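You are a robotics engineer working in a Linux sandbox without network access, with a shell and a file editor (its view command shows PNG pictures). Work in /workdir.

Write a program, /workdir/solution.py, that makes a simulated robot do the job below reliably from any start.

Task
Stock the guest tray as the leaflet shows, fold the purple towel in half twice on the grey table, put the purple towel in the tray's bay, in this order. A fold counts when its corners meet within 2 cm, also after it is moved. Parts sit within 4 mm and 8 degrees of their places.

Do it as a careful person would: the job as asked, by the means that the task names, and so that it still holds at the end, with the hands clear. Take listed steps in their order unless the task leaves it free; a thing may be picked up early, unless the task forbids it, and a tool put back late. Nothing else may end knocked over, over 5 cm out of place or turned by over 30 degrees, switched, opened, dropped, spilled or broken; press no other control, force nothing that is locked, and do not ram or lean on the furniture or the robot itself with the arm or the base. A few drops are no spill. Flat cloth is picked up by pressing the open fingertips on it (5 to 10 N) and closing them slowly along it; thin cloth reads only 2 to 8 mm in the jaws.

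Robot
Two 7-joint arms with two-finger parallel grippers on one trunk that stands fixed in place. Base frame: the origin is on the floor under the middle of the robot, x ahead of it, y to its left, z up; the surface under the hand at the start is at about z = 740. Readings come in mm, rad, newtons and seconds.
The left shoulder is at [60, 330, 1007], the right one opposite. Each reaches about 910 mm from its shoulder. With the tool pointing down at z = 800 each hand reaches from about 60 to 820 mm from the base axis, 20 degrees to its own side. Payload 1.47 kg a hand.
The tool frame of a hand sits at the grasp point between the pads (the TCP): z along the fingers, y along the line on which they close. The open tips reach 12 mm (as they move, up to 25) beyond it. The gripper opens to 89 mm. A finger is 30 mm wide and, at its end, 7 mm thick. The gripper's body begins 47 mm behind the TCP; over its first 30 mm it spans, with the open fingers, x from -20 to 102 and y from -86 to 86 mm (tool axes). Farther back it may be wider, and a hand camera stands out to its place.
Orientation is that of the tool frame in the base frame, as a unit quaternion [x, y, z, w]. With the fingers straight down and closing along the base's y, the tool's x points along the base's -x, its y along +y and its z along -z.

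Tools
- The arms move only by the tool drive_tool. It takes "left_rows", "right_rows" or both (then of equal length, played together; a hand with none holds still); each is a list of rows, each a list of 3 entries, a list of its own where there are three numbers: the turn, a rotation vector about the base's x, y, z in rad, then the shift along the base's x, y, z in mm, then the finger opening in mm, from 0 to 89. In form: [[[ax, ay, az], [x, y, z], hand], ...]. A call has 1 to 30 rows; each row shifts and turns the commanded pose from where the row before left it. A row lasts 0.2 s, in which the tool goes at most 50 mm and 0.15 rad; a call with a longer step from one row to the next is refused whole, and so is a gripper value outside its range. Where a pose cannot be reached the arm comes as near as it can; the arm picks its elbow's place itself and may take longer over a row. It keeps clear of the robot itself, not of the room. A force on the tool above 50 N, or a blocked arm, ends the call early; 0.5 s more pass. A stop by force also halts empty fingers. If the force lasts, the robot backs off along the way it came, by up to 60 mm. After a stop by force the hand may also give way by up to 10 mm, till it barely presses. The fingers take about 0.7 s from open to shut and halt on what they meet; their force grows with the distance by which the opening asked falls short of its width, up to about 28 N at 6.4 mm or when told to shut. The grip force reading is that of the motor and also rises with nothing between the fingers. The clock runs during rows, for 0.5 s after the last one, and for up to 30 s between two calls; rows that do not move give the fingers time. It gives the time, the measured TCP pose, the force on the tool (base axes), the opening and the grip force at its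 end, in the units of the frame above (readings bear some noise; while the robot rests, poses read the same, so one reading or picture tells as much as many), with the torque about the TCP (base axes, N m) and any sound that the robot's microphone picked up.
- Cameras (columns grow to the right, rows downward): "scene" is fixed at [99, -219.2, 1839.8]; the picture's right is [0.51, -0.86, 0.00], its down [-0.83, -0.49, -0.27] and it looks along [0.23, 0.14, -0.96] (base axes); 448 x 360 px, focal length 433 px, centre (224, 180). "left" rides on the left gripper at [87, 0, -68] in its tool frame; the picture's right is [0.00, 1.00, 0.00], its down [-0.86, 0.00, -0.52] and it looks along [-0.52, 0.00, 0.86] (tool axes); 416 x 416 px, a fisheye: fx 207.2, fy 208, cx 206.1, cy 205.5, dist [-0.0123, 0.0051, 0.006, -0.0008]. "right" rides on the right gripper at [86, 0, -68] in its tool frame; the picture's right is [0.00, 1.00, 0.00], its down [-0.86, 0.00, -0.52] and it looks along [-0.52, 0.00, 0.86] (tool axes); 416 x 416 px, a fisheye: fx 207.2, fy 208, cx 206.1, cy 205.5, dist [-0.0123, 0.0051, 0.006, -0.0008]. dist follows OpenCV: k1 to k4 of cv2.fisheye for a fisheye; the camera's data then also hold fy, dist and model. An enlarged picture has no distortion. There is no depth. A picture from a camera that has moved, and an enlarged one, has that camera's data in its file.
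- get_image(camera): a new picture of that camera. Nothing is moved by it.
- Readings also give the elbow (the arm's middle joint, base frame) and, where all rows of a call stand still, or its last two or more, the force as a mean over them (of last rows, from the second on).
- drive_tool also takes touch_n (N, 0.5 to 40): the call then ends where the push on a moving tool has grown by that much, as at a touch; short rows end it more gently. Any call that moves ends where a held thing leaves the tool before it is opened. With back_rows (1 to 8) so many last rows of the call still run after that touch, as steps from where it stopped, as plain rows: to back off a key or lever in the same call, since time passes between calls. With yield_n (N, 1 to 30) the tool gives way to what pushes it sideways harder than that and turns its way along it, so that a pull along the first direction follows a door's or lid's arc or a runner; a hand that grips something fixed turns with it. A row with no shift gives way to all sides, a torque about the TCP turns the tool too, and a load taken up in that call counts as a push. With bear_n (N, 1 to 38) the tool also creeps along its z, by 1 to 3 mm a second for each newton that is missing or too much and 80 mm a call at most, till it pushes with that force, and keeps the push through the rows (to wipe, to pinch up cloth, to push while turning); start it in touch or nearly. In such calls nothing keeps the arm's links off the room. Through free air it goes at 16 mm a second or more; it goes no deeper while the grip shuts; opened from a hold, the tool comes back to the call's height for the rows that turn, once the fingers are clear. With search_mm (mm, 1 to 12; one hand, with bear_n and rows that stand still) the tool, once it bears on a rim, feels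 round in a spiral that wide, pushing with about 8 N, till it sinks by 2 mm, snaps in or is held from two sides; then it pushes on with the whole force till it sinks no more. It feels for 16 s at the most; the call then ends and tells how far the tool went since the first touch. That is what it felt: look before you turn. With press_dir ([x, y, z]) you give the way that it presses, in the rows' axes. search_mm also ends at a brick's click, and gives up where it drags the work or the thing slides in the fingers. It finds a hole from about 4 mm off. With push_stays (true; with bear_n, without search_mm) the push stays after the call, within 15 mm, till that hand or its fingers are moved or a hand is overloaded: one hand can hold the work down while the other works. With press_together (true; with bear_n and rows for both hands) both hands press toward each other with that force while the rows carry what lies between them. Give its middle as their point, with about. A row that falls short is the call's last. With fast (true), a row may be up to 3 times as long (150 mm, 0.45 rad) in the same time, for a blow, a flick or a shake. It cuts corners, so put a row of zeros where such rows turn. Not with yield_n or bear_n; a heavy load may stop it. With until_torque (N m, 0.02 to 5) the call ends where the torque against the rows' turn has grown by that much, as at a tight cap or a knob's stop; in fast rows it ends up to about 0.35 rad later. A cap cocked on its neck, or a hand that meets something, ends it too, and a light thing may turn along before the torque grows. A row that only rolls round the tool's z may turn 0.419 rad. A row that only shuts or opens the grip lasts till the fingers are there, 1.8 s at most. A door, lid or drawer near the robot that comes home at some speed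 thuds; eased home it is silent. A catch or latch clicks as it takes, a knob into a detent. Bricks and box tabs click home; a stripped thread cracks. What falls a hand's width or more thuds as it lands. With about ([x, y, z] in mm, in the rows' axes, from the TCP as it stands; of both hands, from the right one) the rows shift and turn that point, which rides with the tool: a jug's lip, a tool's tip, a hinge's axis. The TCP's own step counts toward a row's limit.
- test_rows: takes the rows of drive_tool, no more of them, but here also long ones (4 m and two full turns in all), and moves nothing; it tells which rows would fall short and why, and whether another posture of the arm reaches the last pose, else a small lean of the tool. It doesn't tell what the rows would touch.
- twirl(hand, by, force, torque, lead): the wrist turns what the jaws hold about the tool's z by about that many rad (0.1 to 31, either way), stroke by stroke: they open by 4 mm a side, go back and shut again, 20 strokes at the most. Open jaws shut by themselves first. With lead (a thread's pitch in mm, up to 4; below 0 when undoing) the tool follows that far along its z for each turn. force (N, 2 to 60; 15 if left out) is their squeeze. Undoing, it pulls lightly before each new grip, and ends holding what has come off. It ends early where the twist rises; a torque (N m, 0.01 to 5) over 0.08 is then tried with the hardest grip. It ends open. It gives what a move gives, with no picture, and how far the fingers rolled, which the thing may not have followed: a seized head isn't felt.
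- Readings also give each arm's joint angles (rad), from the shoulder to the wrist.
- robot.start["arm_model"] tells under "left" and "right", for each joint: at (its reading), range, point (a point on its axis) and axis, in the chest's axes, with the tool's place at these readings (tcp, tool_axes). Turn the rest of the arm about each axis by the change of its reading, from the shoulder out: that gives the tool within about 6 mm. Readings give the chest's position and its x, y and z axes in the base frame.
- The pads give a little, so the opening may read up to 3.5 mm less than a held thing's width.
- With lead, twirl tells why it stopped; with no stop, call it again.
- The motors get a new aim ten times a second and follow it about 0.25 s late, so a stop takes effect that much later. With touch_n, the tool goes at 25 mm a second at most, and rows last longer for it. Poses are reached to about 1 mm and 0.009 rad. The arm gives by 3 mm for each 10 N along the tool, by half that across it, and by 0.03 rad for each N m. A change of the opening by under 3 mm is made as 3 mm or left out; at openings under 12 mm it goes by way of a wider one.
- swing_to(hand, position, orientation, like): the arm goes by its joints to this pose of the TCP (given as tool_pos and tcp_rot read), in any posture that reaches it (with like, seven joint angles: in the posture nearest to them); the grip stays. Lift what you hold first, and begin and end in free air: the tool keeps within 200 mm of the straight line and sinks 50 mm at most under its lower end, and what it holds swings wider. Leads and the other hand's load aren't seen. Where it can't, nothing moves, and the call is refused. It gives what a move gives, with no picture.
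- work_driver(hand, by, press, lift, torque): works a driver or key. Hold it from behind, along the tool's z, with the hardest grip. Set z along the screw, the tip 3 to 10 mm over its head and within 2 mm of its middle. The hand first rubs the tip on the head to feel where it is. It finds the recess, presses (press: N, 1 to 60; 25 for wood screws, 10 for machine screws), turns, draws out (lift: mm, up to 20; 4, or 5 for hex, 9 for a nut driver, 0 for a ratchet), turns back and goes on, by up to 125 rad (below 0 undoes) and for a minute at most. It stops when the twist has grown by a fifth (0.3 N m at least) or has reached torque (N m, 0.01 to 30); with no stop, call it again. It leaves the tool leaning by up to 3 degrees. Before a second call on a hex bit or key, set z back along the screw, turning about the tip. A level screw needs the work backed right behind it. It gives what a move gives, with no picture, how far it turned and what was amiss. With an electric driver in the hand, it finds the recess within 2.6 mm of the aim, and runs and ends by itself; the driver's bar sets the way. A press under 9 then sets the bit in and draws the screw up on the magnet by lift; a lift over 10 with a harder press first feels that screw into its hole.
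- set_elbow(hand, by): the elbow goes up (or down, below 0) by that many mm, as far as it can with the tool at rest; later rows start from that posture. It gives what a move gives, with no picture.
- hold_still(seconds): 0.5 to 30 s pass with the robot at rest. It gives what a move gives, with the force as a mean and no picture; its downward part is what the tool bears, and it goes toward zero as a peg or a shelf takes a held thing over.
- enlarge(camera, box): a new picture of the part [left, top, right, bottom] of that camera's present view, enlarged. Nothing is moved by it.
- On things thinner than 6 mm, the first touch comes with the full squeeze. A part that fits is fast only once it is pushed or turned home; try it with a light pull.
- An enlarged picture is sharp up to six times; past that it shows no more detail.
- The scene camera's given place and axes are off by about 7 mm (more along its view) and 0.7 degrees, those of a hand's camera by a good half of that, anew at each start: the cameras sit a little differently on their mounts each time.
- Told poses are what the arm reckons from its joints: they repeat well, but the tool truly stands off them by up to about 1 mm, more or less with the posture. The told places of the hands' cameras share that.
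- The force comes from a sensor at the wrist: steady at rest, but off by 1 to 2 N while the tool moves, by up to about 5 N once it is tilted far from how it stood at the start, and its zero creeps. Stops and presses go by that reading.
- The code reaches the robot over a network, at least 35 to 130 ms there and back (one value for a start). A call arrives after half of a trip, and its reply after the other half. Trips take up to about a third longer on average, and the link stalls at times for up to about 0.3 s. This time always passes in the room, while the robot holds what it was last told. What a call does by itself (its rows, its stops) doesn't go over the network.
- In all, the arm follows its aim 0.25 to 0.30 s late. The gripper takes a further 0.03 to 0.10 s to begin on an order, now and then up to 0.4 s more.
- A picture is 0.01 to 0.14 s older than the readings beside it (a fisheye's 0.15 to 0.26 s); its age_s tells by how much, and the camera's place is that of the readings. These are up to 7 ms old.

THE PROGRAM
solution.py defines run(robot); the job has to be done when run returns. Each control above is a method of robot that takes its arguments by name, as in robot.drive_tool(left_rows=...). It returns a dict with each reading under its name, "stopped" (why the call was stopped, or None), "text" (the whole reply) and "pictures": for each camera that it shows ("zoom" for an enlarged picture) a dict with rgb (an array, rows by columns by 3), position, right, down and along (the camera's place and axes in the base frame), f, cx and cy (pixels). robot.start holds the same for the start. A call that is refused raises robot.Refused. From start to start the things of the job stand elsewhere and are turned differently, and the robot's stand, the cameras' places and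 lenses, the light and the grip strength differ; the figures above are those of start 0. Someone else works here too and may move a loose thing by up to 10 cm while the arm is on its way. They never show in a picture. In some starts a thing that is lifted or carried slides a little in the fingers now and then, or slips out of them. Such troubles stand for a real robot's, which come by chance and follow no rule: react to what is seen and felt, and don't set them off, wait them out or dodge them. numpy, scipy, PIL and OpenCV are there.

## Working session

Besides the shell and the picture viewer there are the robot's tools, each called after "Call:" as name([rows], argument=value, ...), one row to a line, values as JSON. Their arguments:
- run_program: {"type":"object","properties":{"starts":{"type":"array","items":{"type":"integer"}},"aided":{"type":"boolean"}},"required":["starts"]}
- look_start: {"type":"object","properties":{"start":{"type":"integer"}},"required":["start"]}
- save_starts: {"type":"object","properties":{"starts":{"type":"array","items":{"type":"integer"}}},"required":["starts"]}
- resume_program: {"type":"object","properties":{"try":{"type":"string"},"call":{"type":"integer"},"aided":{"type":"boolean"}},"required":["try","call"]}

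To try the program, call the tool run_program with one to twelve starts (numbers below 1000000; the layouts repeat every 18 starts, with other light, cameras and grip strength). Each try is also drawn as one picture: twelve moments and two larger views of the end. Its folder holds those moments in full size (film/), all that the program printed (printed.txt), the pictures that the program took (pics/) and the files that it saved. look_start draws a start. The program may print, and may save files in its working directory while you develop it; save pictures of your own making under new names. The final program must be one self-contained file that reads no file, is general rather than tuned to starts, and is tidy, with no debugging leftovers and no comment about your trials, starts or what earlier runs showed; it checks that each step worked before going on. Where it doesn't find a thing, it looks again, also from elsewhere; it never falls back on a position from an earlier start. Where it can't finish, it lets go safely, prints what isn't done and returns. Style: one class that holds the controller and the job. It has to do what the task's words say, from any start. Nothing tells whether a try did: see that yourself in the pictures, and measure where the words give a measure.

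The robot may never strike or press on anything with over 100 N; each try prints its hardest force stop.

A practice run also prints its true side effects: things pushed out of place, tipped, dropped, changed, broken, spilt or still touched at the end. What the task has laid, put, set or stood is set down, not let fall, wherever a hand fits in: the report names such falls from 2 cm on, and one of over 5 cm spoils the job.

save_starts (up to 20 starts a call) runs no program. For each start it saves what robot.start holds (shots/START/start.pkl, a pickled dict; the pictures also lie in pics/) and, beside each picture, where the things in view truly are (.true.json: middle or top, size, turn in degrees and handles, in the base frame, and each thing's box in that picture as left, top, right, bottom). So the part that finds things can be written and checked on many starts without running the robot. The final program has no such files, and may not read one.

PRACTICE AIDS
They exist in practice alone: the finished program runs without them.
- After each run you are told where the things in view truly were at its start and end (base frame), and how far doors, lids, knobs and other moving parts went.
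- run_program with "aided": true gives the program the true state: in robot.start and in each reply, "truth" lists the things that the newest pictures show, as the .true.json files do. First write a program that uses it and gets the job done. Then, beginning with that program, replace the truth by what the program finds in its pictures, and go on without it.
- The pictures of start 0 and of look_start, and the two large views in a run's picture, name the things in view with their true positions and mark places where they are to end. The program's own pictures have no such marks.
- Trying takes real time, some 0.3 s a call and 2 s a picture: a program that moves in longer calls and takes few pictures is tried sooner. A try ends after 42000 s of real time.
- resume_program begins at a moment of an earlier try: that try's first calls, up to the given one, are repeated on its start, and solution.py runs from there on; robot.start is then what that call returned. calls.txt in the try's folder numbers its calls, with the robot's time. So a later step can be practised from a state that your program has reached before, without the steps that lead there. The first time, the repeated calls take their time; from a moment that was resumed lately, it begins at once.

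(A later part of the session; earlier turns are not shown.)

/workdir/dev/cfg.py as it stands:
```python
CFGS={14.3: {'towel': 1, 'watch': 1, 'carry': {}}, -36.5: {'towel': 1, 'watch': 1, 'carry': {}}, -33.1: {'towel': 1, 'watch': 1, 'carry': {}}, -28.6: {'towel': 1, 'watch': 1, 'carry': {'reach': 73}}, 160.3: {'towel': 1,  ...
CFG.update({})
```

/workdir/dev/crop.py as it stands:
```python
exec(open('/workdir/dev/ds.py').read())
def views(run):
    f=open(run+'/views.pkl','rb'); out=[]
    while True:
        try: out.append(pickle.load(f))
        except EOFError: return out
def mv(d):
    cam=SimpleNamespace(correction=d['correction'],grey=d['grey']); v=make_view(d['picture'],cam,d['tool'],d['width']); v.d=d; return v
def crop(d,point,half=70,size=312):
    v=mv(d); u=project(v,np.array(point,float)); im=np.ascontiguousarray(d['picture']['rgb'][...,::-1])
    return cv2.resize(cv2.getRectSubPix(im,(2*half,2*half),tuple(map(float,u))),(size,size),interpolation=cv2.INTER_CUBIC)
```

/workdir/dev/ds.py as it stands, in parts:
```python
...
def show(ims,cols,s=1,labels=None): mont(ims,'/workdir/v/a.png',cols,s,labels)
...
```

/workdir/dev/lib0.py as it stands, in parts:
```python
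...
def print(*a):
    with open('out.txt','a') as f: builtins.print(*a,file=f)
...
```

View /workdir/runs/025_start15/film.png

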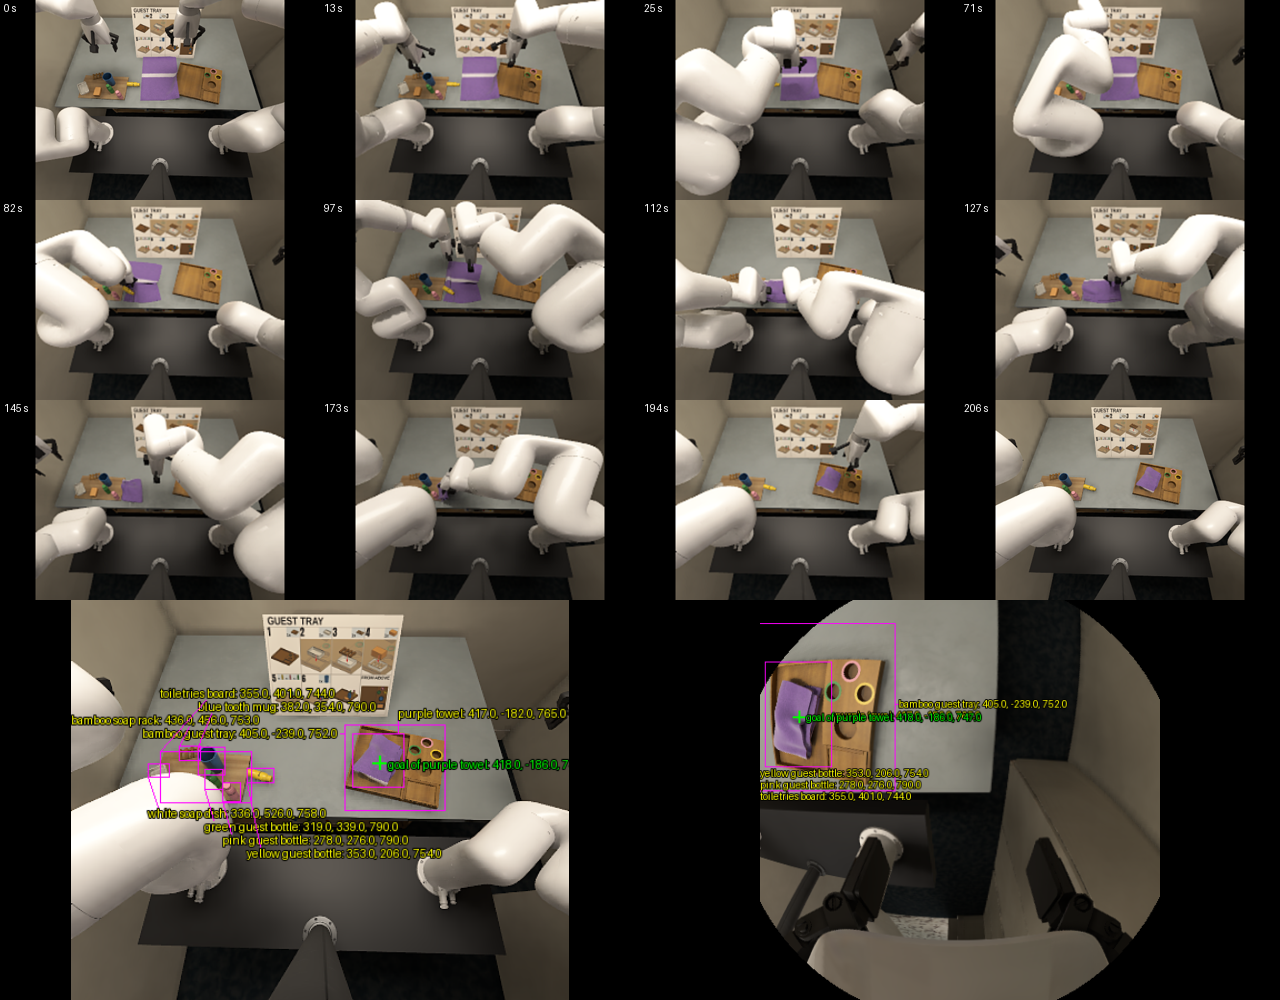

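```bash
cd /workdir; sed -n '/fold_towel/,/stow_towel/p' runs/025_start15/out.txt | cut -c1-190; sed -n '/fold_towel/,/stow_towel/p' runs/025_start16/out.txt | cut -c1-190; sed -n '/stow_towel/,/let_go/p' runs/025_start3/out.txt | cut -c1-190 | head -12
```

```text
fold_towel  [t31 c23 cpu44]
 look_at_towel  [t31 c23 cpu44]
    pic14 towel [447.9  17.7 740. ] yaw 1 r0.93 size [348.8 243.9] err [[4, -1], [-7, 14], [8, 1], [5, -1]]
 arrange_towel  [t66 c27 cpu44]
 look_at_towel  [t83 c31 cpu45]
    pic16 towel [414.2 121.6 740. ] yaw 1 r0.84 size [326.9 242.9] err [[-1, -8], [-7, 9], [7, 7], [-3, 1]]
 arrange_towel  [t92 c35 cpu45]
 fold_near  [t92 c35 cpu45]
  pinch 35 1 [t92 c35 cpu45]
    compare [[-1.0, -0.0], [-1.0, -1.0]]
    hold [(4.8, 23.6, 768), (4.8, 28.0, 768)]
    hold [(4.8, 23.2, 778), (4.8, 27.7, 777)]
  release 47 7 [t110 c42 cpu46]
 look_at_towel  [t114 c44 cpu46]
    pic20 towel [335.3 128.5 740. ] yaw 3 r0.89 size [152.5 239.6] c0 err [-2.3  3.9] HALF left [ 3.  3. 16.] right [ 0. 12.  8.] top 38
 fold_left  [t118 c48 cpu46]
  pinch 48 2 [t122 c49 cpu46]
    compare [[-14.0, -8.0]]
    hold [(9.9, 27.0, 771)]
    hold [(9.5, 25.5, 799)]
  release 68 14 [t135 c54 cpu46]
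      stop: stopped in row 4 (right hand): the held thing left the tool; the comma
  !! TROUBLE RuntimeError('stopped in row 4 (right hand): the held thing left the tool; the commanded pose is now the measured one')
 let_go left [t139 c56 cpu46]
 let_go right [t140 c57 cpu46]
 look_at_towel  [t140 c58 cpu46]
  swing left [t146 c60 cpu46]
    pic23 towel [330.4 187.1 740. ] yaw 5 r0.84 size [168.2 128.1] c0 err [-8.3  3.5]   0,  0, 3   2,  4, 8   3,  7,16  -3, -5,23 top 61 SPREAD 14 at [265. 241.] -2deg
    pic25 towel [331.3 185.5 740. ] yaw 4 r0.82 size [167.9 127.2] c0 err [-3.1  2. ]   0,  0, 3   2,  4, 8   3,  7,16  -3, -5,23 top 61 SPREAD 14 at [265. 241.] -2deg
stow_towel  [t156 c68 cpu47]
fold_towel  [t32 c23 cpu41]
 look_at_towel  [t32 c23 cpu41]
    pic14 towel [444.2 -34.9 740. ] yaw -2 r0.96 size [351.4 247.5] err [[4, -1], [0, 1], [3, 0], [6, -1]]
 arrange_towel  [t68 c27 cpu42]
 look_at_towel  [t85 c32 cpu42]
    pic16 towel [406.1 -61.2 740. ] yaw 1 r0.97 size [347.7 246.9] err [[3, -2], [0, 1], [2, 1], [-2, 0]]
 arrange_towel  [t96 c36 cpu42]
 fold_near  [t96 c36 cpu43]
  pinch 35 1 [t96 c36 cpu43]
    compare [[-0.0, 0.0], [-3.0, 0.0]]
    hold [(4.7, 24.1, 768), (4.7, 24.2, 768)]
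    hold [(4.7, 24.2, 777), (4.7, 24.7, 778)]
  release 47 7 [t114 c43 cpu43]
 look_at_towel  [t117 c45 cpu43]
    pic20 towel [306.4 -58.2 740. ] yaw -1 r0.96 size [143.3 252.5] c0 err [5.6 9.2] HALF left [5. 9. 9.] right [-5. 11. 12.] top 16
 fold_left  [t122 c49 cpu43]
  pinch 48 2 [t126 c50 cpu43]
    compare [[-0.0, -2.0]]
    hold [(10.4, 26.4, 770)]
    hold [(10.1, 24.9, 791)]
  release 68 14 [t139 c55 cpu44]
 look_at_towel  [t142 c57 cpu44]
    pic23 towel [319.4  15.5 740. ] yaw 0 r0.92 size [180. 126.] c0 err [ 4.1 23.5]   0,  0, 3   5,  8, 5   8, 25, 7   7, 20,22 top 36 SPREAD 27 at [232.  55.] 0deg
stow_towel  [t150 c61 cpu44]
stow_towel  [t150 c63 cpu46]
 carry_towel  [t150 c63 cpu46]
    chosen (-1, 0.55) [-1.5 -1.3  inf  inf]
  pinch 73 4 [t154 c65 cpu46]
    compare [[-5.0, -1.0]]
      stop: stopped in row 13 (right hand): the force on the tool passed its limit
  !! TROUBLE RuntimeError('stopped in row 13 (right hand): the force on the tool passed its limit at 50 N (the readings are from after the stop); the commanded pose is now the measured one')
 let_go right [t163 c69 cpu46]
```

```bash
cd /workdir; cat > /tmp/s.py <<'E'
exec(open('/workdir/dev/crop.py').read())
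ims=[]
for r in ('025_start12','025_start14'):
    V=views('runs/'+r); print(len(V))
    for k in (24,25,26,28,31,32,33,34):
        im=V[k]['picture']['rgb'][...,::-1][100:380,68:348].astype('f4')/255
        ims.append(cv2.resize((im**0.6*255).astype('u1'),(400,400),interpolation=cv2.INTER_CUBIC))
show(ims,4)
E
OMP_NUM_THREADS=1 python3 /tmp/s.py
```

```text
38
38
```

View /workdir/v/a.png

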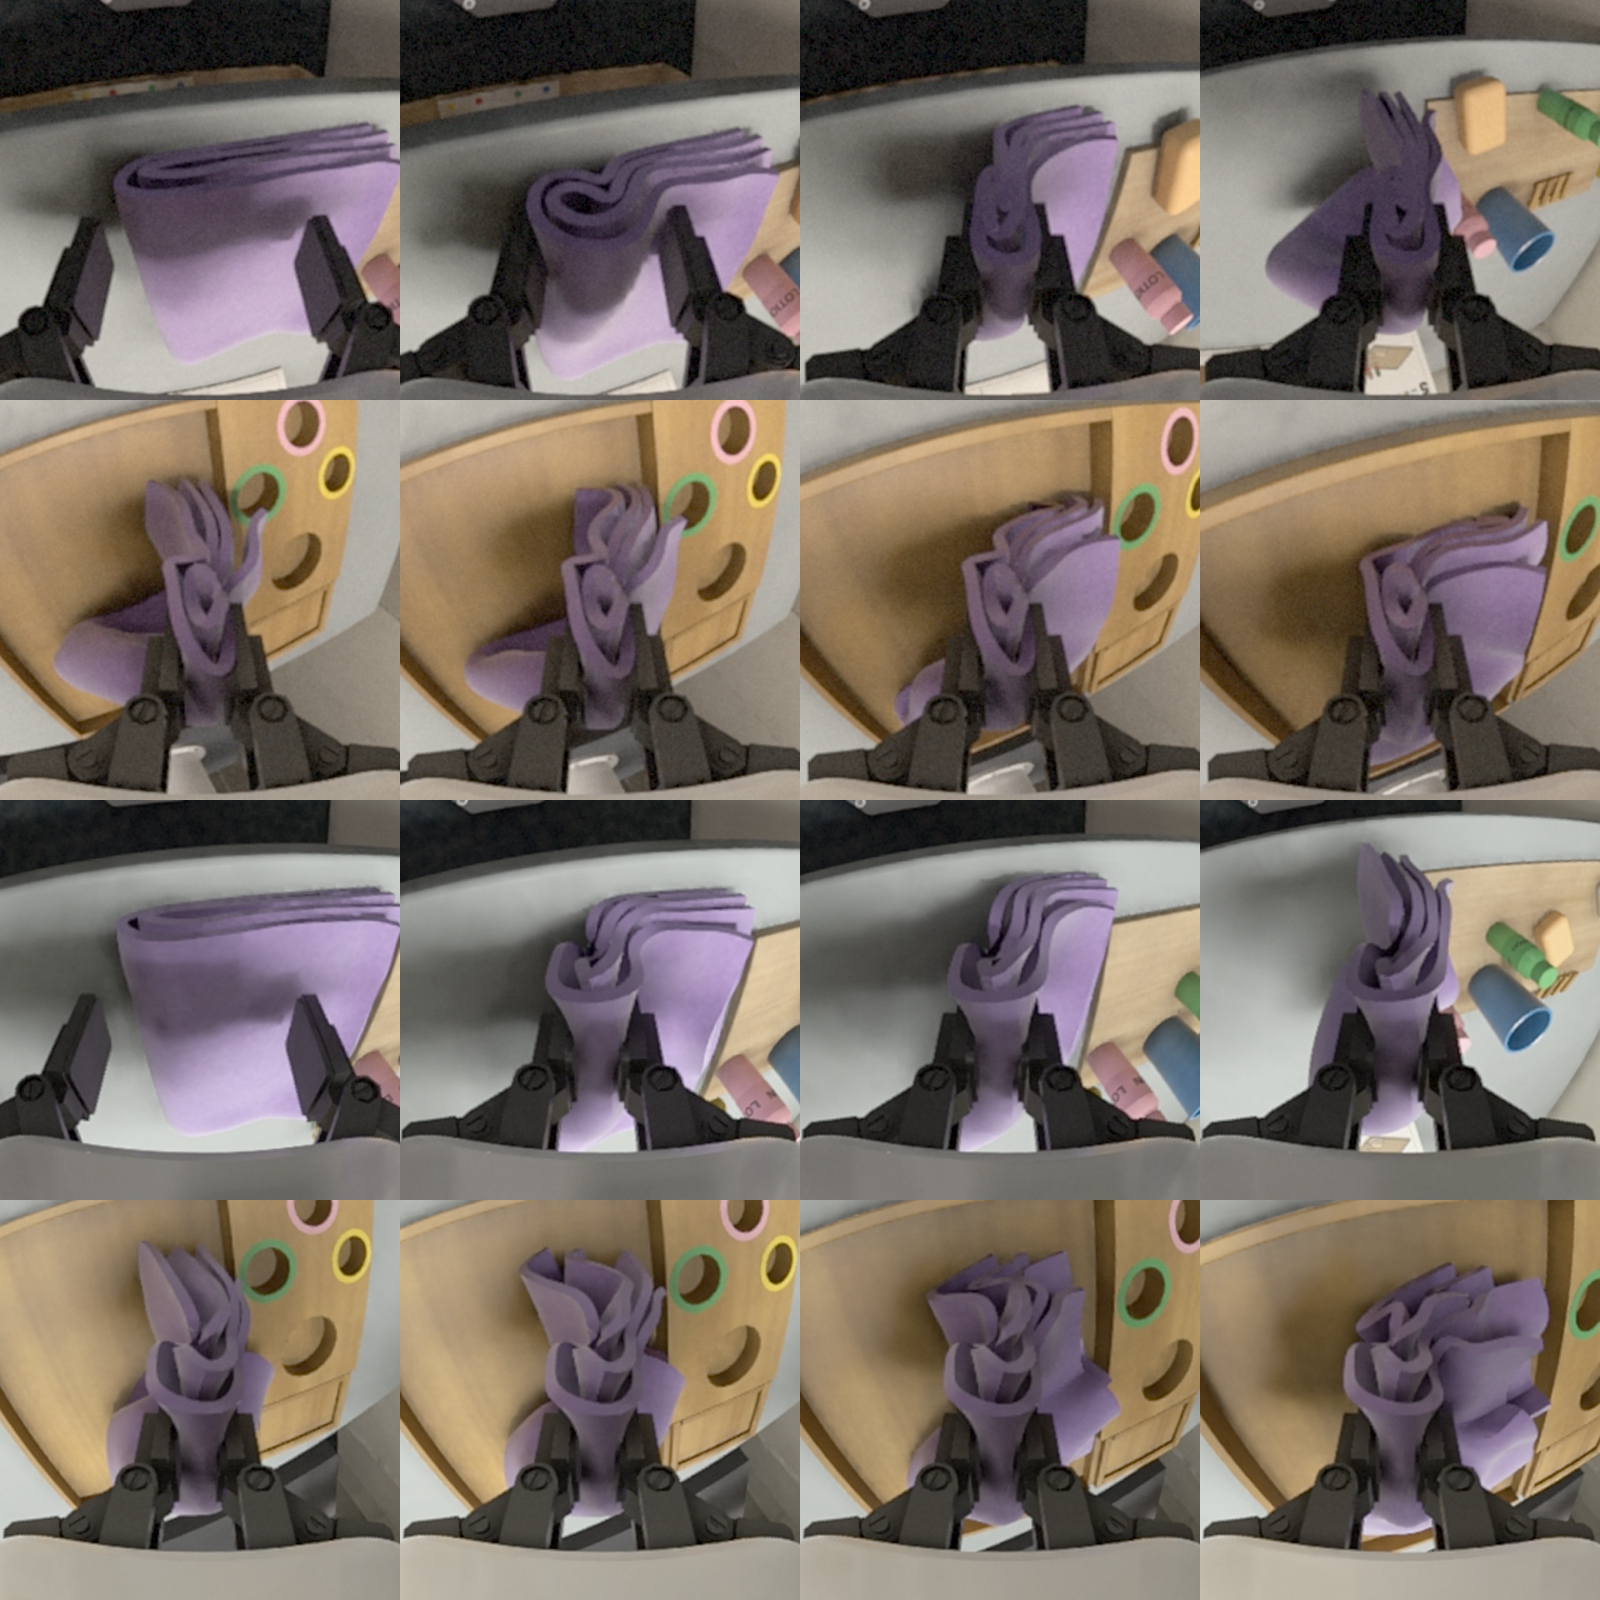

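```bash
cd /workdir && wc -l src/*.py && cat src/e_cloth.py && cat mk.py build.sh
```

```text
  140 src/a_geometry.py
   66 src/b_models.py
  196 src/c_vision.py
  264 src/d_find.py
  214 src/d_plan.py
   41 src/e_cloth.py
  616 src/f_job.py
 1537 total


# The room that the hands need between the flat towel and other things.
TOWEL_ROOM = {"board": 12, "tray": 30, "leaflet": 30}
CARRY = dict(s=32, reach=65, leans=(0.2, 0.55), x=-127, turn=0.15, way=((46, 120), (46, 70), (36, 50), (18, 27), (0, 3)), open=4)


def towel_lack(pose, things, brink):
    """How much room the flat towel lacks at a pose, for the fingers at its edges and the cameras beside it."""
    length, width, _ = 2 * SHAPES["towel"].half
    edges = outward(pose, along(rim(length, width, 4), 20)[0])
    cameras = outward(pose, ground_grid((0, 0), (length / 2 - 13, width / 2 + 87), 20, 70).reshape(-1, 3))
    lacks = [brink + 2 - edges[:, 0], 5 - gaps(cameras, things)]
    lacks += [TOWEL_ROOM.get(thing.name, 30) - gaps(edges, [thing]) for thing in things]
    return np.linalg.norm(np.maximum(np.concatenate(lacks), 0), 4)


def towel_spot(towel, things, brink):
    """Where the flat towel should lie to be folded, or None if it lies well enough."""
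    sides = [thing for thing in things if thing.name != "leaflet"]
    spot = min((frame((brink + 6 + towel.shape.half[0], y, TABLE)) for y in range(-300, 300, 4)),
               key=lambda pose: towel_lack(pose, sides, brink) + abs((pose - towel.pose)[1, 3]) / 40)
    return spot if towel_lack(towel.pose, things, brink) > towel_lack(spot, things, brink) + 7 else None


def pinching(tip, direction, side, lean, opening=0):
    """The tool pose that has a fingertip at a point, the other finger being behind it along a direction.

    The fingers lean into that direction, and the camera stands out to its left (side 1) or right (-1).
    """
    tool = pointing_down(tip, heading(direction) + side * np.pi / 2, np.cross(direction, UP) * lean)
    return shifted(backed(tool, fingertip(opening)), -opening / 2 * (direction * np.cos(lean) + UP * np.sin(lean)))


def scooping(openings, leans):
    """Leans for some openings that keep both fingertips as high as they are at the widest, up to a limit."""
    return np.arcsin(np.minimum(np.sin(leans[0]) * max(openings) / np.array(openings), np.sin(leans[1])))


def at_height(point, height):
    return np.array([*point[:2], TABLE + height])
import pickle,subprocess
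def mk(cfgs={},default={}):
    D={}
    for n,c in cfgs.items():
        p=pickle.load(open('/workdir/shots/%d/start.pkl'%n,'rb'))['pictures']['scene']['position']; k=round(float(p[0]+p[1]),1); assert k not in D; D[k]=c
    open('/workdir/dev/cfg.py','w').write('CFGS=%r\nCFG.update(%r)\n'%(D,default))
    subprocess.run(['/workdir/build.sh','dev/debug.py','dev/cfg.py']); print(list(cfgs))
#!/bin/bash
# build.sh [extra files]: joins the sources (and dev extras) into solution.py
cd /workdir; cat src/[a-f]_*.py "$@" > solution.py; python3 -m py_compile solution.py && wc -l solution.py
```

```bash
cd /workdir && sed -n 1,420p src/f_job.py
```

```text
# --------------------------------------------------------------------------------------------- job

class GuestTrayJob:
    """Controls the robot and does the job. A step that goes wrong raises RuntimeError."""

    def __init__(self, robot):
        self.robot = robot
        self.reading = dict(robot.start)
        self.openings = dict.fromkeys(HANDS, 89.0)
        self.cameras = {hand: SimpleNamespace(correction=np.eye(4), grey=None, lens=None) for hand in HANDS}
        self.things = {}
        self.seats = {}
        self.seated = set()
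        self.brink = None
        self.load = None
        self.troubles = (RuntimeError, robot.Refused)

    def work(self):
        steps = [("look over the table", self.prepare), ("stock the tray", self.stock_tray),
                 ("fold the towel", self.fold_towel), ("put the towel in the bay", self.stow_towel)]
        try:
            while steps:
                steps[0][1]()
                steps.pop(0)
        except self.troubles as trouble:
            print(f"Not done: {', '.join(name for name, _ in steps)} ({trouble}).")
        for hand in HANDS:
            try:
                self.let_go(hand)
                self.park(hand)
            except self.troubles as trouble:
                print(f"The {hand} hand is not parked ({trouble}).")

    # ------------------------------------------------------------------------------------- moving

    def pose(self, hand):
        return frame(self.reading[hand + "_tool_pos"], Rotation.from_quat(self.reading[hand + "_tcp_rot"]).as_matrix())

    def width(self, hand):
        return self.reading[hand + "_gripper_width"]

    def is_at(self, hand, pose, slack=4):
        now = self.pose(hand)
        return np.linalg.norm((now - pose)[:3, 3]) < slack and np.linalg.norm(turn_between(now, pose)) < slack / 80

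    def is_tucked(self):
        """Whether the left elbow leans inward, away from the wall beside it."""
        arm = turn(UP * bearing("left", self.pose("left")[:3, 3]))
        return (self.reading["left_elbow"] - SHOULDERS["left"]) @ arm[:, 1] < -45

    def rows(self, paths, opening=None, step=45, swing=0.14):
        """Rows that lead the tools together through their lists of poses."""
        rows, last = {hand: [] for hand in paths}, {hand: self.pose(hand) for hand in paths}
        for index, poses in enumerate(zip(*paths.values())):
            moves = [(turn_between(last[hand], pose), (pose - last[hand])[:3, 3]) for hand, pose in zip(paths, poses)]
            count = 1 + int((np.linalg.norm(moves, axis=2) / [swing, step]).max())
            for hand, pose, move in zip(paths, poses, moves):
                grip = self.openings[hand] if opening is None else opening[index] if np.ndim(opening) else opening
                rows[hand] += [[*(np.array(move) / count).tolist(), float(grip)]] * count
                last[hand] = pose
        return rows

    def drive(self, paths, opening=None, step=45, **options):
        """Play paths; tells whether a touch that was asked for ended them."""
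        rows = self.rows(paths, opening, step)
        for first in range(0, len(next(iter(rows.values()))), 30):
            chunks = {hand: each[first:first + 30] for hand, each in rows.items()}
            self.reading = self.robot.drive_tool(**{hand + "_rows": each for hand, each in chunks.items()}, **options)
            self.openings.update({hand: each[-1][2] for hand, each in chunks.items()})
            if self.reading["stopped"]:
                if "touch_n" in options and "as much as was asked" in self.reading["stopped"]:
                    return True
                raise RuntimeError(self.reading["stopped"])
        return False

    def set_grip(self, hand, opening):
        self.drive({hand: [self.pose(hand)] * 2}, opening)

    def swing(self, hand, pose):
        """Go to a pose in free air by the joints, into the arm's handiest posture."""
        side, tuck = (1, 0.8) if hand == "left" else (-1, 0.4)
        like = np.array([-side * bearing(hand, pose[:3, 3]) - tuck, -0.4, tuck, 2.3, 0.15, 1.2,
                         side * posture(hand, pose)[1]])
        self.reading = self.robot.swing_to(hand=hand, position=pose[:3, 3].tolist(), like=like.tolist(),
                                           orientation=Rotation.from_matrix(pose[:3, :3]).as_quat().tolist())
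        if self.reading["stopped"]:
            raise RuntimeError(self.reading["stopped"])

    def travel(self, hand, end, opening=None):
        """Go to a pose, passing over everything unless it is close by."""
        load = self.load if self.load and self.load.hand == hand else None
        if hand == "left" and not self.is_tucked():
            self.drive({hand: [shifted(raised(self.pose(hand), load), UP * 30)]}, opening)
            self.swing(hand, self.pose(hand))
        path = [end] if self.is_at(hand, end, 25) else route(hand, self.pose(hand), end, load)
        self.drive({hand: path[:-1] + [shifted(end, UP * 6), end, end]}, opening)
        if not self.is_at(hand, end):
            self.drive({hand: [raised(self.pose(hand), load)]})
            self.swing(hand, shifted(raised(end, load), UP * 50))
            self.drive({hand: [end, end]})
        if not self.is_at(hand, end):
            raise RuntimeError(f"the {hand} arm falls short")

    def station(self, x, y, angle, z):
        """A pose above the table, with room left between the arm and the wall."""
        limit = self.things["walls"].pose[1, 3] - 130 if "walls" in self.things else 300
        return pointing_down((x, min(y, limit), z), np.radians(angle))

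    def park(self, hand):
        pose = self.station(*PARKING[hand], 1040)
        if not self.is_at(hand, pose, 30):
            self.travel(hand, pose, 89)

    def use(self, hand):
        """Get the other hand out of this one's way."""
        self.park(HANDS[hand == "left"])

    def let_go(self, hand):
        """Set down what a hand still holds, open it and lift it clear."""
        if self.openings[hand] < self.width(hand) - 2:
            pose = self.pose(hand)
            self.drive({hand: [shifted(pose, UP * min(0, TABLE + 27 - pose[2, 3]))]}, step=3, touch_n=3)
            self.set_grip(hand, min(89, self.width(hand) + 12))
        self.load = None if self.load and self.load.hand == hand else self.load
        self.drive({hand: [raised(self.pose(hand))]}, step=25)

    def can_do(self, plan, poses):
        """Whether the arm reaches some poses in turn and keeps off the leaflet, the walls and the other hand."""
        path, last = [], self.pose(plan.hand)
        for pose in poses:
            path, last = path + route(plan.hand, last, pose, plan), pose
        points = np.concatenate([np.r_[outward(pose, gripper_points(50)), forearm_points(pose)] for pose in path])
        rows = self.rows({plan.hand: path}, step=999, swing=9)[plan.hand]
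        other = self.pose(HANDS[plan.hand == "left"])
        return (gaps(points, [self.things["leaflet"], self.things["walls"]]).min() > 0
                and np.linalg.norm((points - other[:3, 3])[:, :2], axis=1).min() > 70
                and "every row is in reach" in self.robot.test_rows(**{plan.hand + "_rows": rows})["text"])

    # ------------------------------------------------------------------------------------ looking

    def look(self, hand, thing=None, margin=15):
        """A wide view from a hand, or one enlarged round a thing."""
        camera, tool = self.cameras[hand], self.pose(hand)
        if thing is None:
            reply = self.robot.get_image(camera=hand)
        else:
            pixels = project(SimpleNamespace(**{**vars(camera.lens), "tool": tool}),
                             outward(thing.pose, box_corners(thing.shape.half + [margin, margin, 0])))
            half = np.clip(np.ptp(pixels, axis=0).max() / 2, 36, 150)
            middle = np.clip((pixels.min(0) + pixels.max(0)) / 2, half, len(camera.lens.room) - half)
            reply = self.robot.enlarge(camera=hand, box=[int(edge) for edge in (*(middle - half), *(middle + half))])
        view = make_view(next(iter(reply["pictures"].values())), camera, tool, self.width(hand))
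        camera.lens = camera.lens or view
        if self.load and self.load.name == "bundle":
            view.room *= cv2.dilate(colour_map(view, "towel"), np.ones((9, 9))) < 0.5
        return view

    def others(self, name):
        return [thing for thing in self.things.values() if thing.name != name]

    def note(self, thing):
        """Take note of where a thing is; what sits in the tray goes with it."""
        if thing.name == "tray" and self.seated:
            move = thing.pose @ inverse(self.things["tray"].pose)
            for name in self.seated:
                self.things[name].pose = move @ self.things[name].pose
        self.things[thing.name] = thing

    def survey(self):
        """Wide views of the whole table, by hand."""
        views = {hand: [] for hand in HANDS}
        for hand in HANDS:
            self.travel(hand, self.station(*SURVEY[hand][0], 935), 89)
        for stations in zip(*SURVEY.values()):
            ends = [self.station(*station, 935) for station in stations]
            self.drive({hand: glide(hand, self.pose(hand), end, 3) + [end] for hand, end in zip(HANDS, ends)}, 89)
            for hand in HANDS:
                views[hand].append(self.look(hand))
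        return views

    def look_around(self, hand, place):
        """Wide views of a place from three sides."""
        offset = place[:2] - SHOULDERS[hand][:2]
        x, y = SHOULDERS[hand][:2] + unit(offset) * np.clip(np.linalg.norm(offset), 300, 600)
        views = []
        for swivel in np.array([80, 0, -80]) * (1 if posture(hand, self.pose(hand))[1] > 0 else -1):
            pose = self.station(min(x, 500), y, np.degrees(heading(offset)) + swivel, 950)
            self.travel(hand, raised(pose, self.load), None if self.load else 89)
            views.append(self.look(hand))
        return views

    def search(self, name, hand):
        """Find a thing again: round where it was, and failing that all over the table."""
        place, others = self.things[name].pose[:3, 3], self.others(name)
        skip = [] if name == "tray" else [self.things["tray"]]
        self.use(hand)
        views = self.look_around(hand, place)
        thing = find(name, views, (place[:2], 170), others, skip)
        unmoved = (refit_resting if name in PARTS else refit)(name, self.things[name].pose, views, others)
        thing = unmoved if unmoved.rating > (thing.rating if thing else SURE) else thing
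        if not thing and not self.load:
            views = sum(self.survey().values(), [])
            thing = find(name, views, TABLE_ZONE, others, skip) or find(name, views, TABLE_ZONE, others)
        if not thing:
            raise RuntimeError(f"the {name} is not to be seen")
        self.note(thing)

    def prepare(self):
        """Bring the arms into a handy posture, true the cameras and find everything."""
        self.swing("right", pointing_down((400, -380, 1000), 0))
        self.swing("left", pointing_down((400, 290, 1000), -np.pi / 2))
        self.note(find_walls([self.look("left")]))
        views = self.survey()
        for hand in HANDS:
            calibrate_on_fingers(views[hand])
        everywhere = views["left"] + views["right"]
        self.note(find_walls(views["left"]))
        for name in ("tray", *ROUND, "soap", "dish", "rack", "board"):
            hand, zone = ("right", TRAY_ZONE) if name == "tray" else ("left", PARTS_ZONE)
            others = self.others(name)
            skip = [thing for thing in others if thing.name == "tray"]
            thing = find(name, views[hand], zone, others, skip) or find(name, everywhere, TABLE_ZONE, others, skip)
            self.things[name] = thing or make_thing(name, frame([*zone[0], TABLE]))
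            if not thing:
                self.search(name, hand)
        for hand, names in (("right", ["tray"]), ("left", [*ROUND, "soap", "rack"])):
            fit([self.things[name] for name in names], views[hand], list(self.things.values()), (2, 1.5, 1),
                LEVEL_DOUBT if hand == "right" else FREE_DOUBT, camera=self.cameras[hand])
        self.note(find_leaflet(everywhere, self.things["tray"]))
        self.brink = find_brink(everywhere)
        self.seats = find_seats(self.things["tray"], views["right"])
        self.note(find_towel(everywhere, 6) or make_thing("towel", frame([*TABLE_ZONE[0], TABLE])))
        for name in PARTS:
            thing = refit_resting(name, self.things[name].pose, views["left"], self.others(name))
            if thing.rating > SURE:
                self.note(thing)

    # ----------------------------------------------------------------------------------- stocking

    def stock_tray(self):
        for _ in range(3):
            for name in PARTS:
                self.stock(name)
            self.inspect()
            if self.seated == set(PARTS):
                return
        raise RuntimeError(f"out of place: {', '.join(set(PARTS) - self.seated)}")

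    def stock(self, name):
        """Bring a part into its seat, by way of a free spot where the right hand can't do it at once."""
        last, hand, moving = "it does not sit right", "right", name
        for _ in range(9):
            if name in self.seated:
                return
            try:
                plan = self.plan(name, True) or self.plan(self.nearest_loose(name), False)
                if not plan:
                    raise RuntimeError("no way to take it")
                hand, moving = plan.hand, plan.name
                if self.pick(plan):
                    if not (plan.direct and self.put(True)):
                        self.put(False)
                    self.check(hand, moving)
            except self.troubles as trouble:
                last = trouble
                self.let_go(hand)
                self.search(moving, hand)
        if name not in self.seated:
            raise RuntimeError(f"the {name} is not in its place: {last}")

    def inspect(self):
        """Look at the stocked tray from three sides, strike off what has left its seat and give the views."""
        self.use("right")
        views = self.look_around("right", self.things["tray"].pose[:3, 3])
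        tray = refit("tray", self.things["tray"].pose, views, self.others("tray"))
        if tray.rating > SURE:
            self.note(tray)
        for name in ("soap", *ROUND):
            thing = refit_expected(name, self.seat(name), views, self.others(name), [np.eye(4)])
            if thing.rating < SURE or (misfit(name, thing.pose, self.seat(name)) > (4.5, 7, 0.16)).any():
                self.seated.discard(name)
        for name in set(PARTS) - self.seated:
            self.search(name, "right")
        return views

    def seat(self, name):
        return self.things["tray"].pose @ self.seats[name]

    def nearest_loose(self, name):
        return min((other for other in PARTS if other != name and other not in self.seated), default=name,
                   key=lambda other: np.linalg.norm((self.things[other].pose - self.things[name].pose)[:2, 3]))

    def plan(self, name, to_seat):
        """The best way to take a part and to set it down in its seat or at a free spot, or None."""
        others = self.others(name)
        takes = [take for hand in HANDS for take in takings(hand, self.things[name], others)[:10]]
        plans = [plan for take in takes if to_seat and take.hand == "right"
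                 for plan in placings(take, self.seat(name), others, True)[:2]]
        for spot in free_spots(name, others) or [None]:
            if spot is not None:
                plans += [plan for take in takes for plan in placings(take, spot, others, False)[:1]]
            for plan in sorted(plans, key=lambda plan: plan.cost)[:20]:
                self.use(plan.hand)
                if self.can_do(plan, [plan.take, plan.put]):
                    return plan
            plans = []
        return None

    def pick(self, plan):
        """Take a part after a close look; tells whether it still lay as the plan supposed."""
        hand, name = plan.hand, plan.name
        self.travel(hand, shifted(backed(plan.take, 20), UP * 40), plan.opening)
        before = self.things[name]
        thing = refit_resting(name, before.pose, [self.look(hand, before)], self.others(name))
        if thing.rating < SURE:
            raise RuntimeError(f"the {name} is gone")
        self.note(thing)
        take = nearest_turn(name, thing.pose, before.pose) @ inverse(plan.hold)
        if (misfit(name, thing.pose, before.pose) > (6, 6, 0.14)).any():
            return False
        self.drive({hand: [shifted(backed(take, 20), UP * 20)]})
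        if self.drive({hand: [backed(take, 20), take]}, step=4, touch_n=5) and not self.is_at(hand, take):
            raise RuntimeError(f"the fingers met something at the {name}")
        self.set_grip(hand, plan.width - 10)
        if abs(self.width(hand) - plan.width + 1) > 4:
            raise RuntimeError(f"the {name} is not between the fingers")
        self.load, self.seated = plan, self.seated - {name}
        self.drive({hand: [shifted(self.pose(hand), UP * 25)]}, step=12)
        return True

    def measure_load(self, with_tray):
        """See how the held part sits in the fingers and, from the same place, where the tray is."""
        load, tool = self.load, self.pose(self.load.hand)
        guess = make_thing(load.name, tool @ load.hold)
        views = [self.look(load.hand, guess, 25)]
        slides = [tool @ frame(UP * down, turn([0, pitch, 0])) @ inverse(tool)
                  for down, pitch in ((0, 0), (7, 0), (3, 0.2), (3, -0.2))]
        thing = refit_expected(load.name, guess.pose, views, self.others(load.name), slides,
                               doubt=(5, 0.6, 5, 0.02, 0.2, 0.02), axes=tool[:3, :3])
        if thing.rating < SURE:
            raise RuntimeError(f"the {load.name} does not show in the hand")
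        self.note(thing)
        load.hold = inverse(tool) @ thing.pose
        if with_tray:
            self.measure_tray(load.hand, "deck", views)

    def measure_tray(self, hand, outline, views):
        """See from here where the tray is; if that is in doubt, look from elsewhere too."""
        here, views = self.pose(hand), views + [self.look(hand)]
        seen = refit(outline, self.things["tray"].pose, views, self.others("tray"))
        if seen.rating < 0.5:
            self.search("tray", hand)
            self.travel(hand, here)
            seen = refit(outline, self.things["tray"].pose, views, self.others("tray"))
        if seen.rating > SURE:
            self.note(SimpleNamespace(**{**vars(self.things["tray"]), "pose": seen.pose, "rating": seen.rating}))

    def put(self, direct):
        """Lower the held part into its seat, or else at a free spot; tells whether it went down."""
        load, name, hand = self.load, self.load.name, self.load.hand
        entry = 18 if direct and name in ("rack", *ROUND) else 6
        for _ in range(6):
            load.take, others = self.pose(hand), self.others(name)
            plan = next((plan for place in ([self.seat(name)] if direct else free_spots(name, others))
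                         for plan in placings(load, place, others, direct)[:6] if self.can_do(plan, [plan.put])), None)
            if not plan:
                break
            self.travel(hand, shifted(plan.put, UP * (entry + 14)))
            self.measure_load(direct)
            goal = nearest_turn(name, self.seat(name) if direct else plan.goal, self.things[name].pose)
            sideways, _, angle = misfit(name, self.things[name].pose, goal)
            if sideways < 5 and angle < 0.12 and self.lower(goal, entry, direct):
                return True
        if not direct:
            raise RuntimeError(f"no room to set the {name} down")
        return False

    def lower(self, goal, entry, direct):
        """Line the held part up over a goal, lower it until it touches and let go if it is down."""
        load, hand = self.load, self.load.hand
        put = goal @ inverse(load.hold)
        tips = outward(put, gripper_points(round(load.width)))[:, 2].min()
        drop = max(0, TABLE + TIP_FLOOR.get(load.name, 0) * direct - tips)
        above = shifted(put, UP * (entry + 5))
        for _ in range(2):
            if not self.is_at(hand, above, 0.8):
                self.drive({hand: [above, above]}, step=10)
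        self.drive({hand: [shifted(put, UP * (drop or -2 - 4 * (not direct)))]}, step=1.5, touch_n=3.5)
        limit = put[2, 3] + drop + (3 if direct and load.name == "dish" else 7)
        if direct and load.name in ("dish", *ROUND) and self.pose(hand)[2, 3] > limit:
            self.feel(hand)
        if self.pose(hand)[2, 3] > limit:
            self.drive({hand: [above]}, step=10)
            return False
        self.set_grip(hand, load.width + 8)
        self.load, self.things[load.name].pose = None, goal
        self.drive({hand: [backed(self.pose(hand), 20), shifted(backed(self.pose(hand), 20), UP * 40)]}, step=15)
        return True

    def feel(self, hand):
        """Feel round for the hole on whose rim the held part bears."""
        self.reading = self.robot.drive_tool(**{hand + "_rows": self.rows({hand: [self.pose(hand)] * 2})[hand]},
                                             bear_n=8, search_mm=4, press_dir=[0, 0, -1])

    def check(self, hand, name):
        """Look at a part that was set down, and whether it sits in its seat."""
        self.set_grip(hand, 89)
        views = [self.look(hand, self.things[name], 25)]
        pose = self.things[name].pose
        tilts = [pose @ frame(UP * 4, turn(lean)) @ inverse(pose)
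                 for lean in ([0, 0, 0], [0.2, 0, 0], [-0.2, 0, 0], [0, 0.15, 0], [0, -0.15, 0])]
        thing = refit_expected(name, pose, views, self.others(name), tilts)
        if thing.rating < SURE:
            raise RuntimeError(f"the {name} is not where it was set down")
        self.note(thing)
        if (misfit(name, thing.pose, self.seat(name)) < (3, 3.5, 0.11)).all():
            self.seated.add(name)
```

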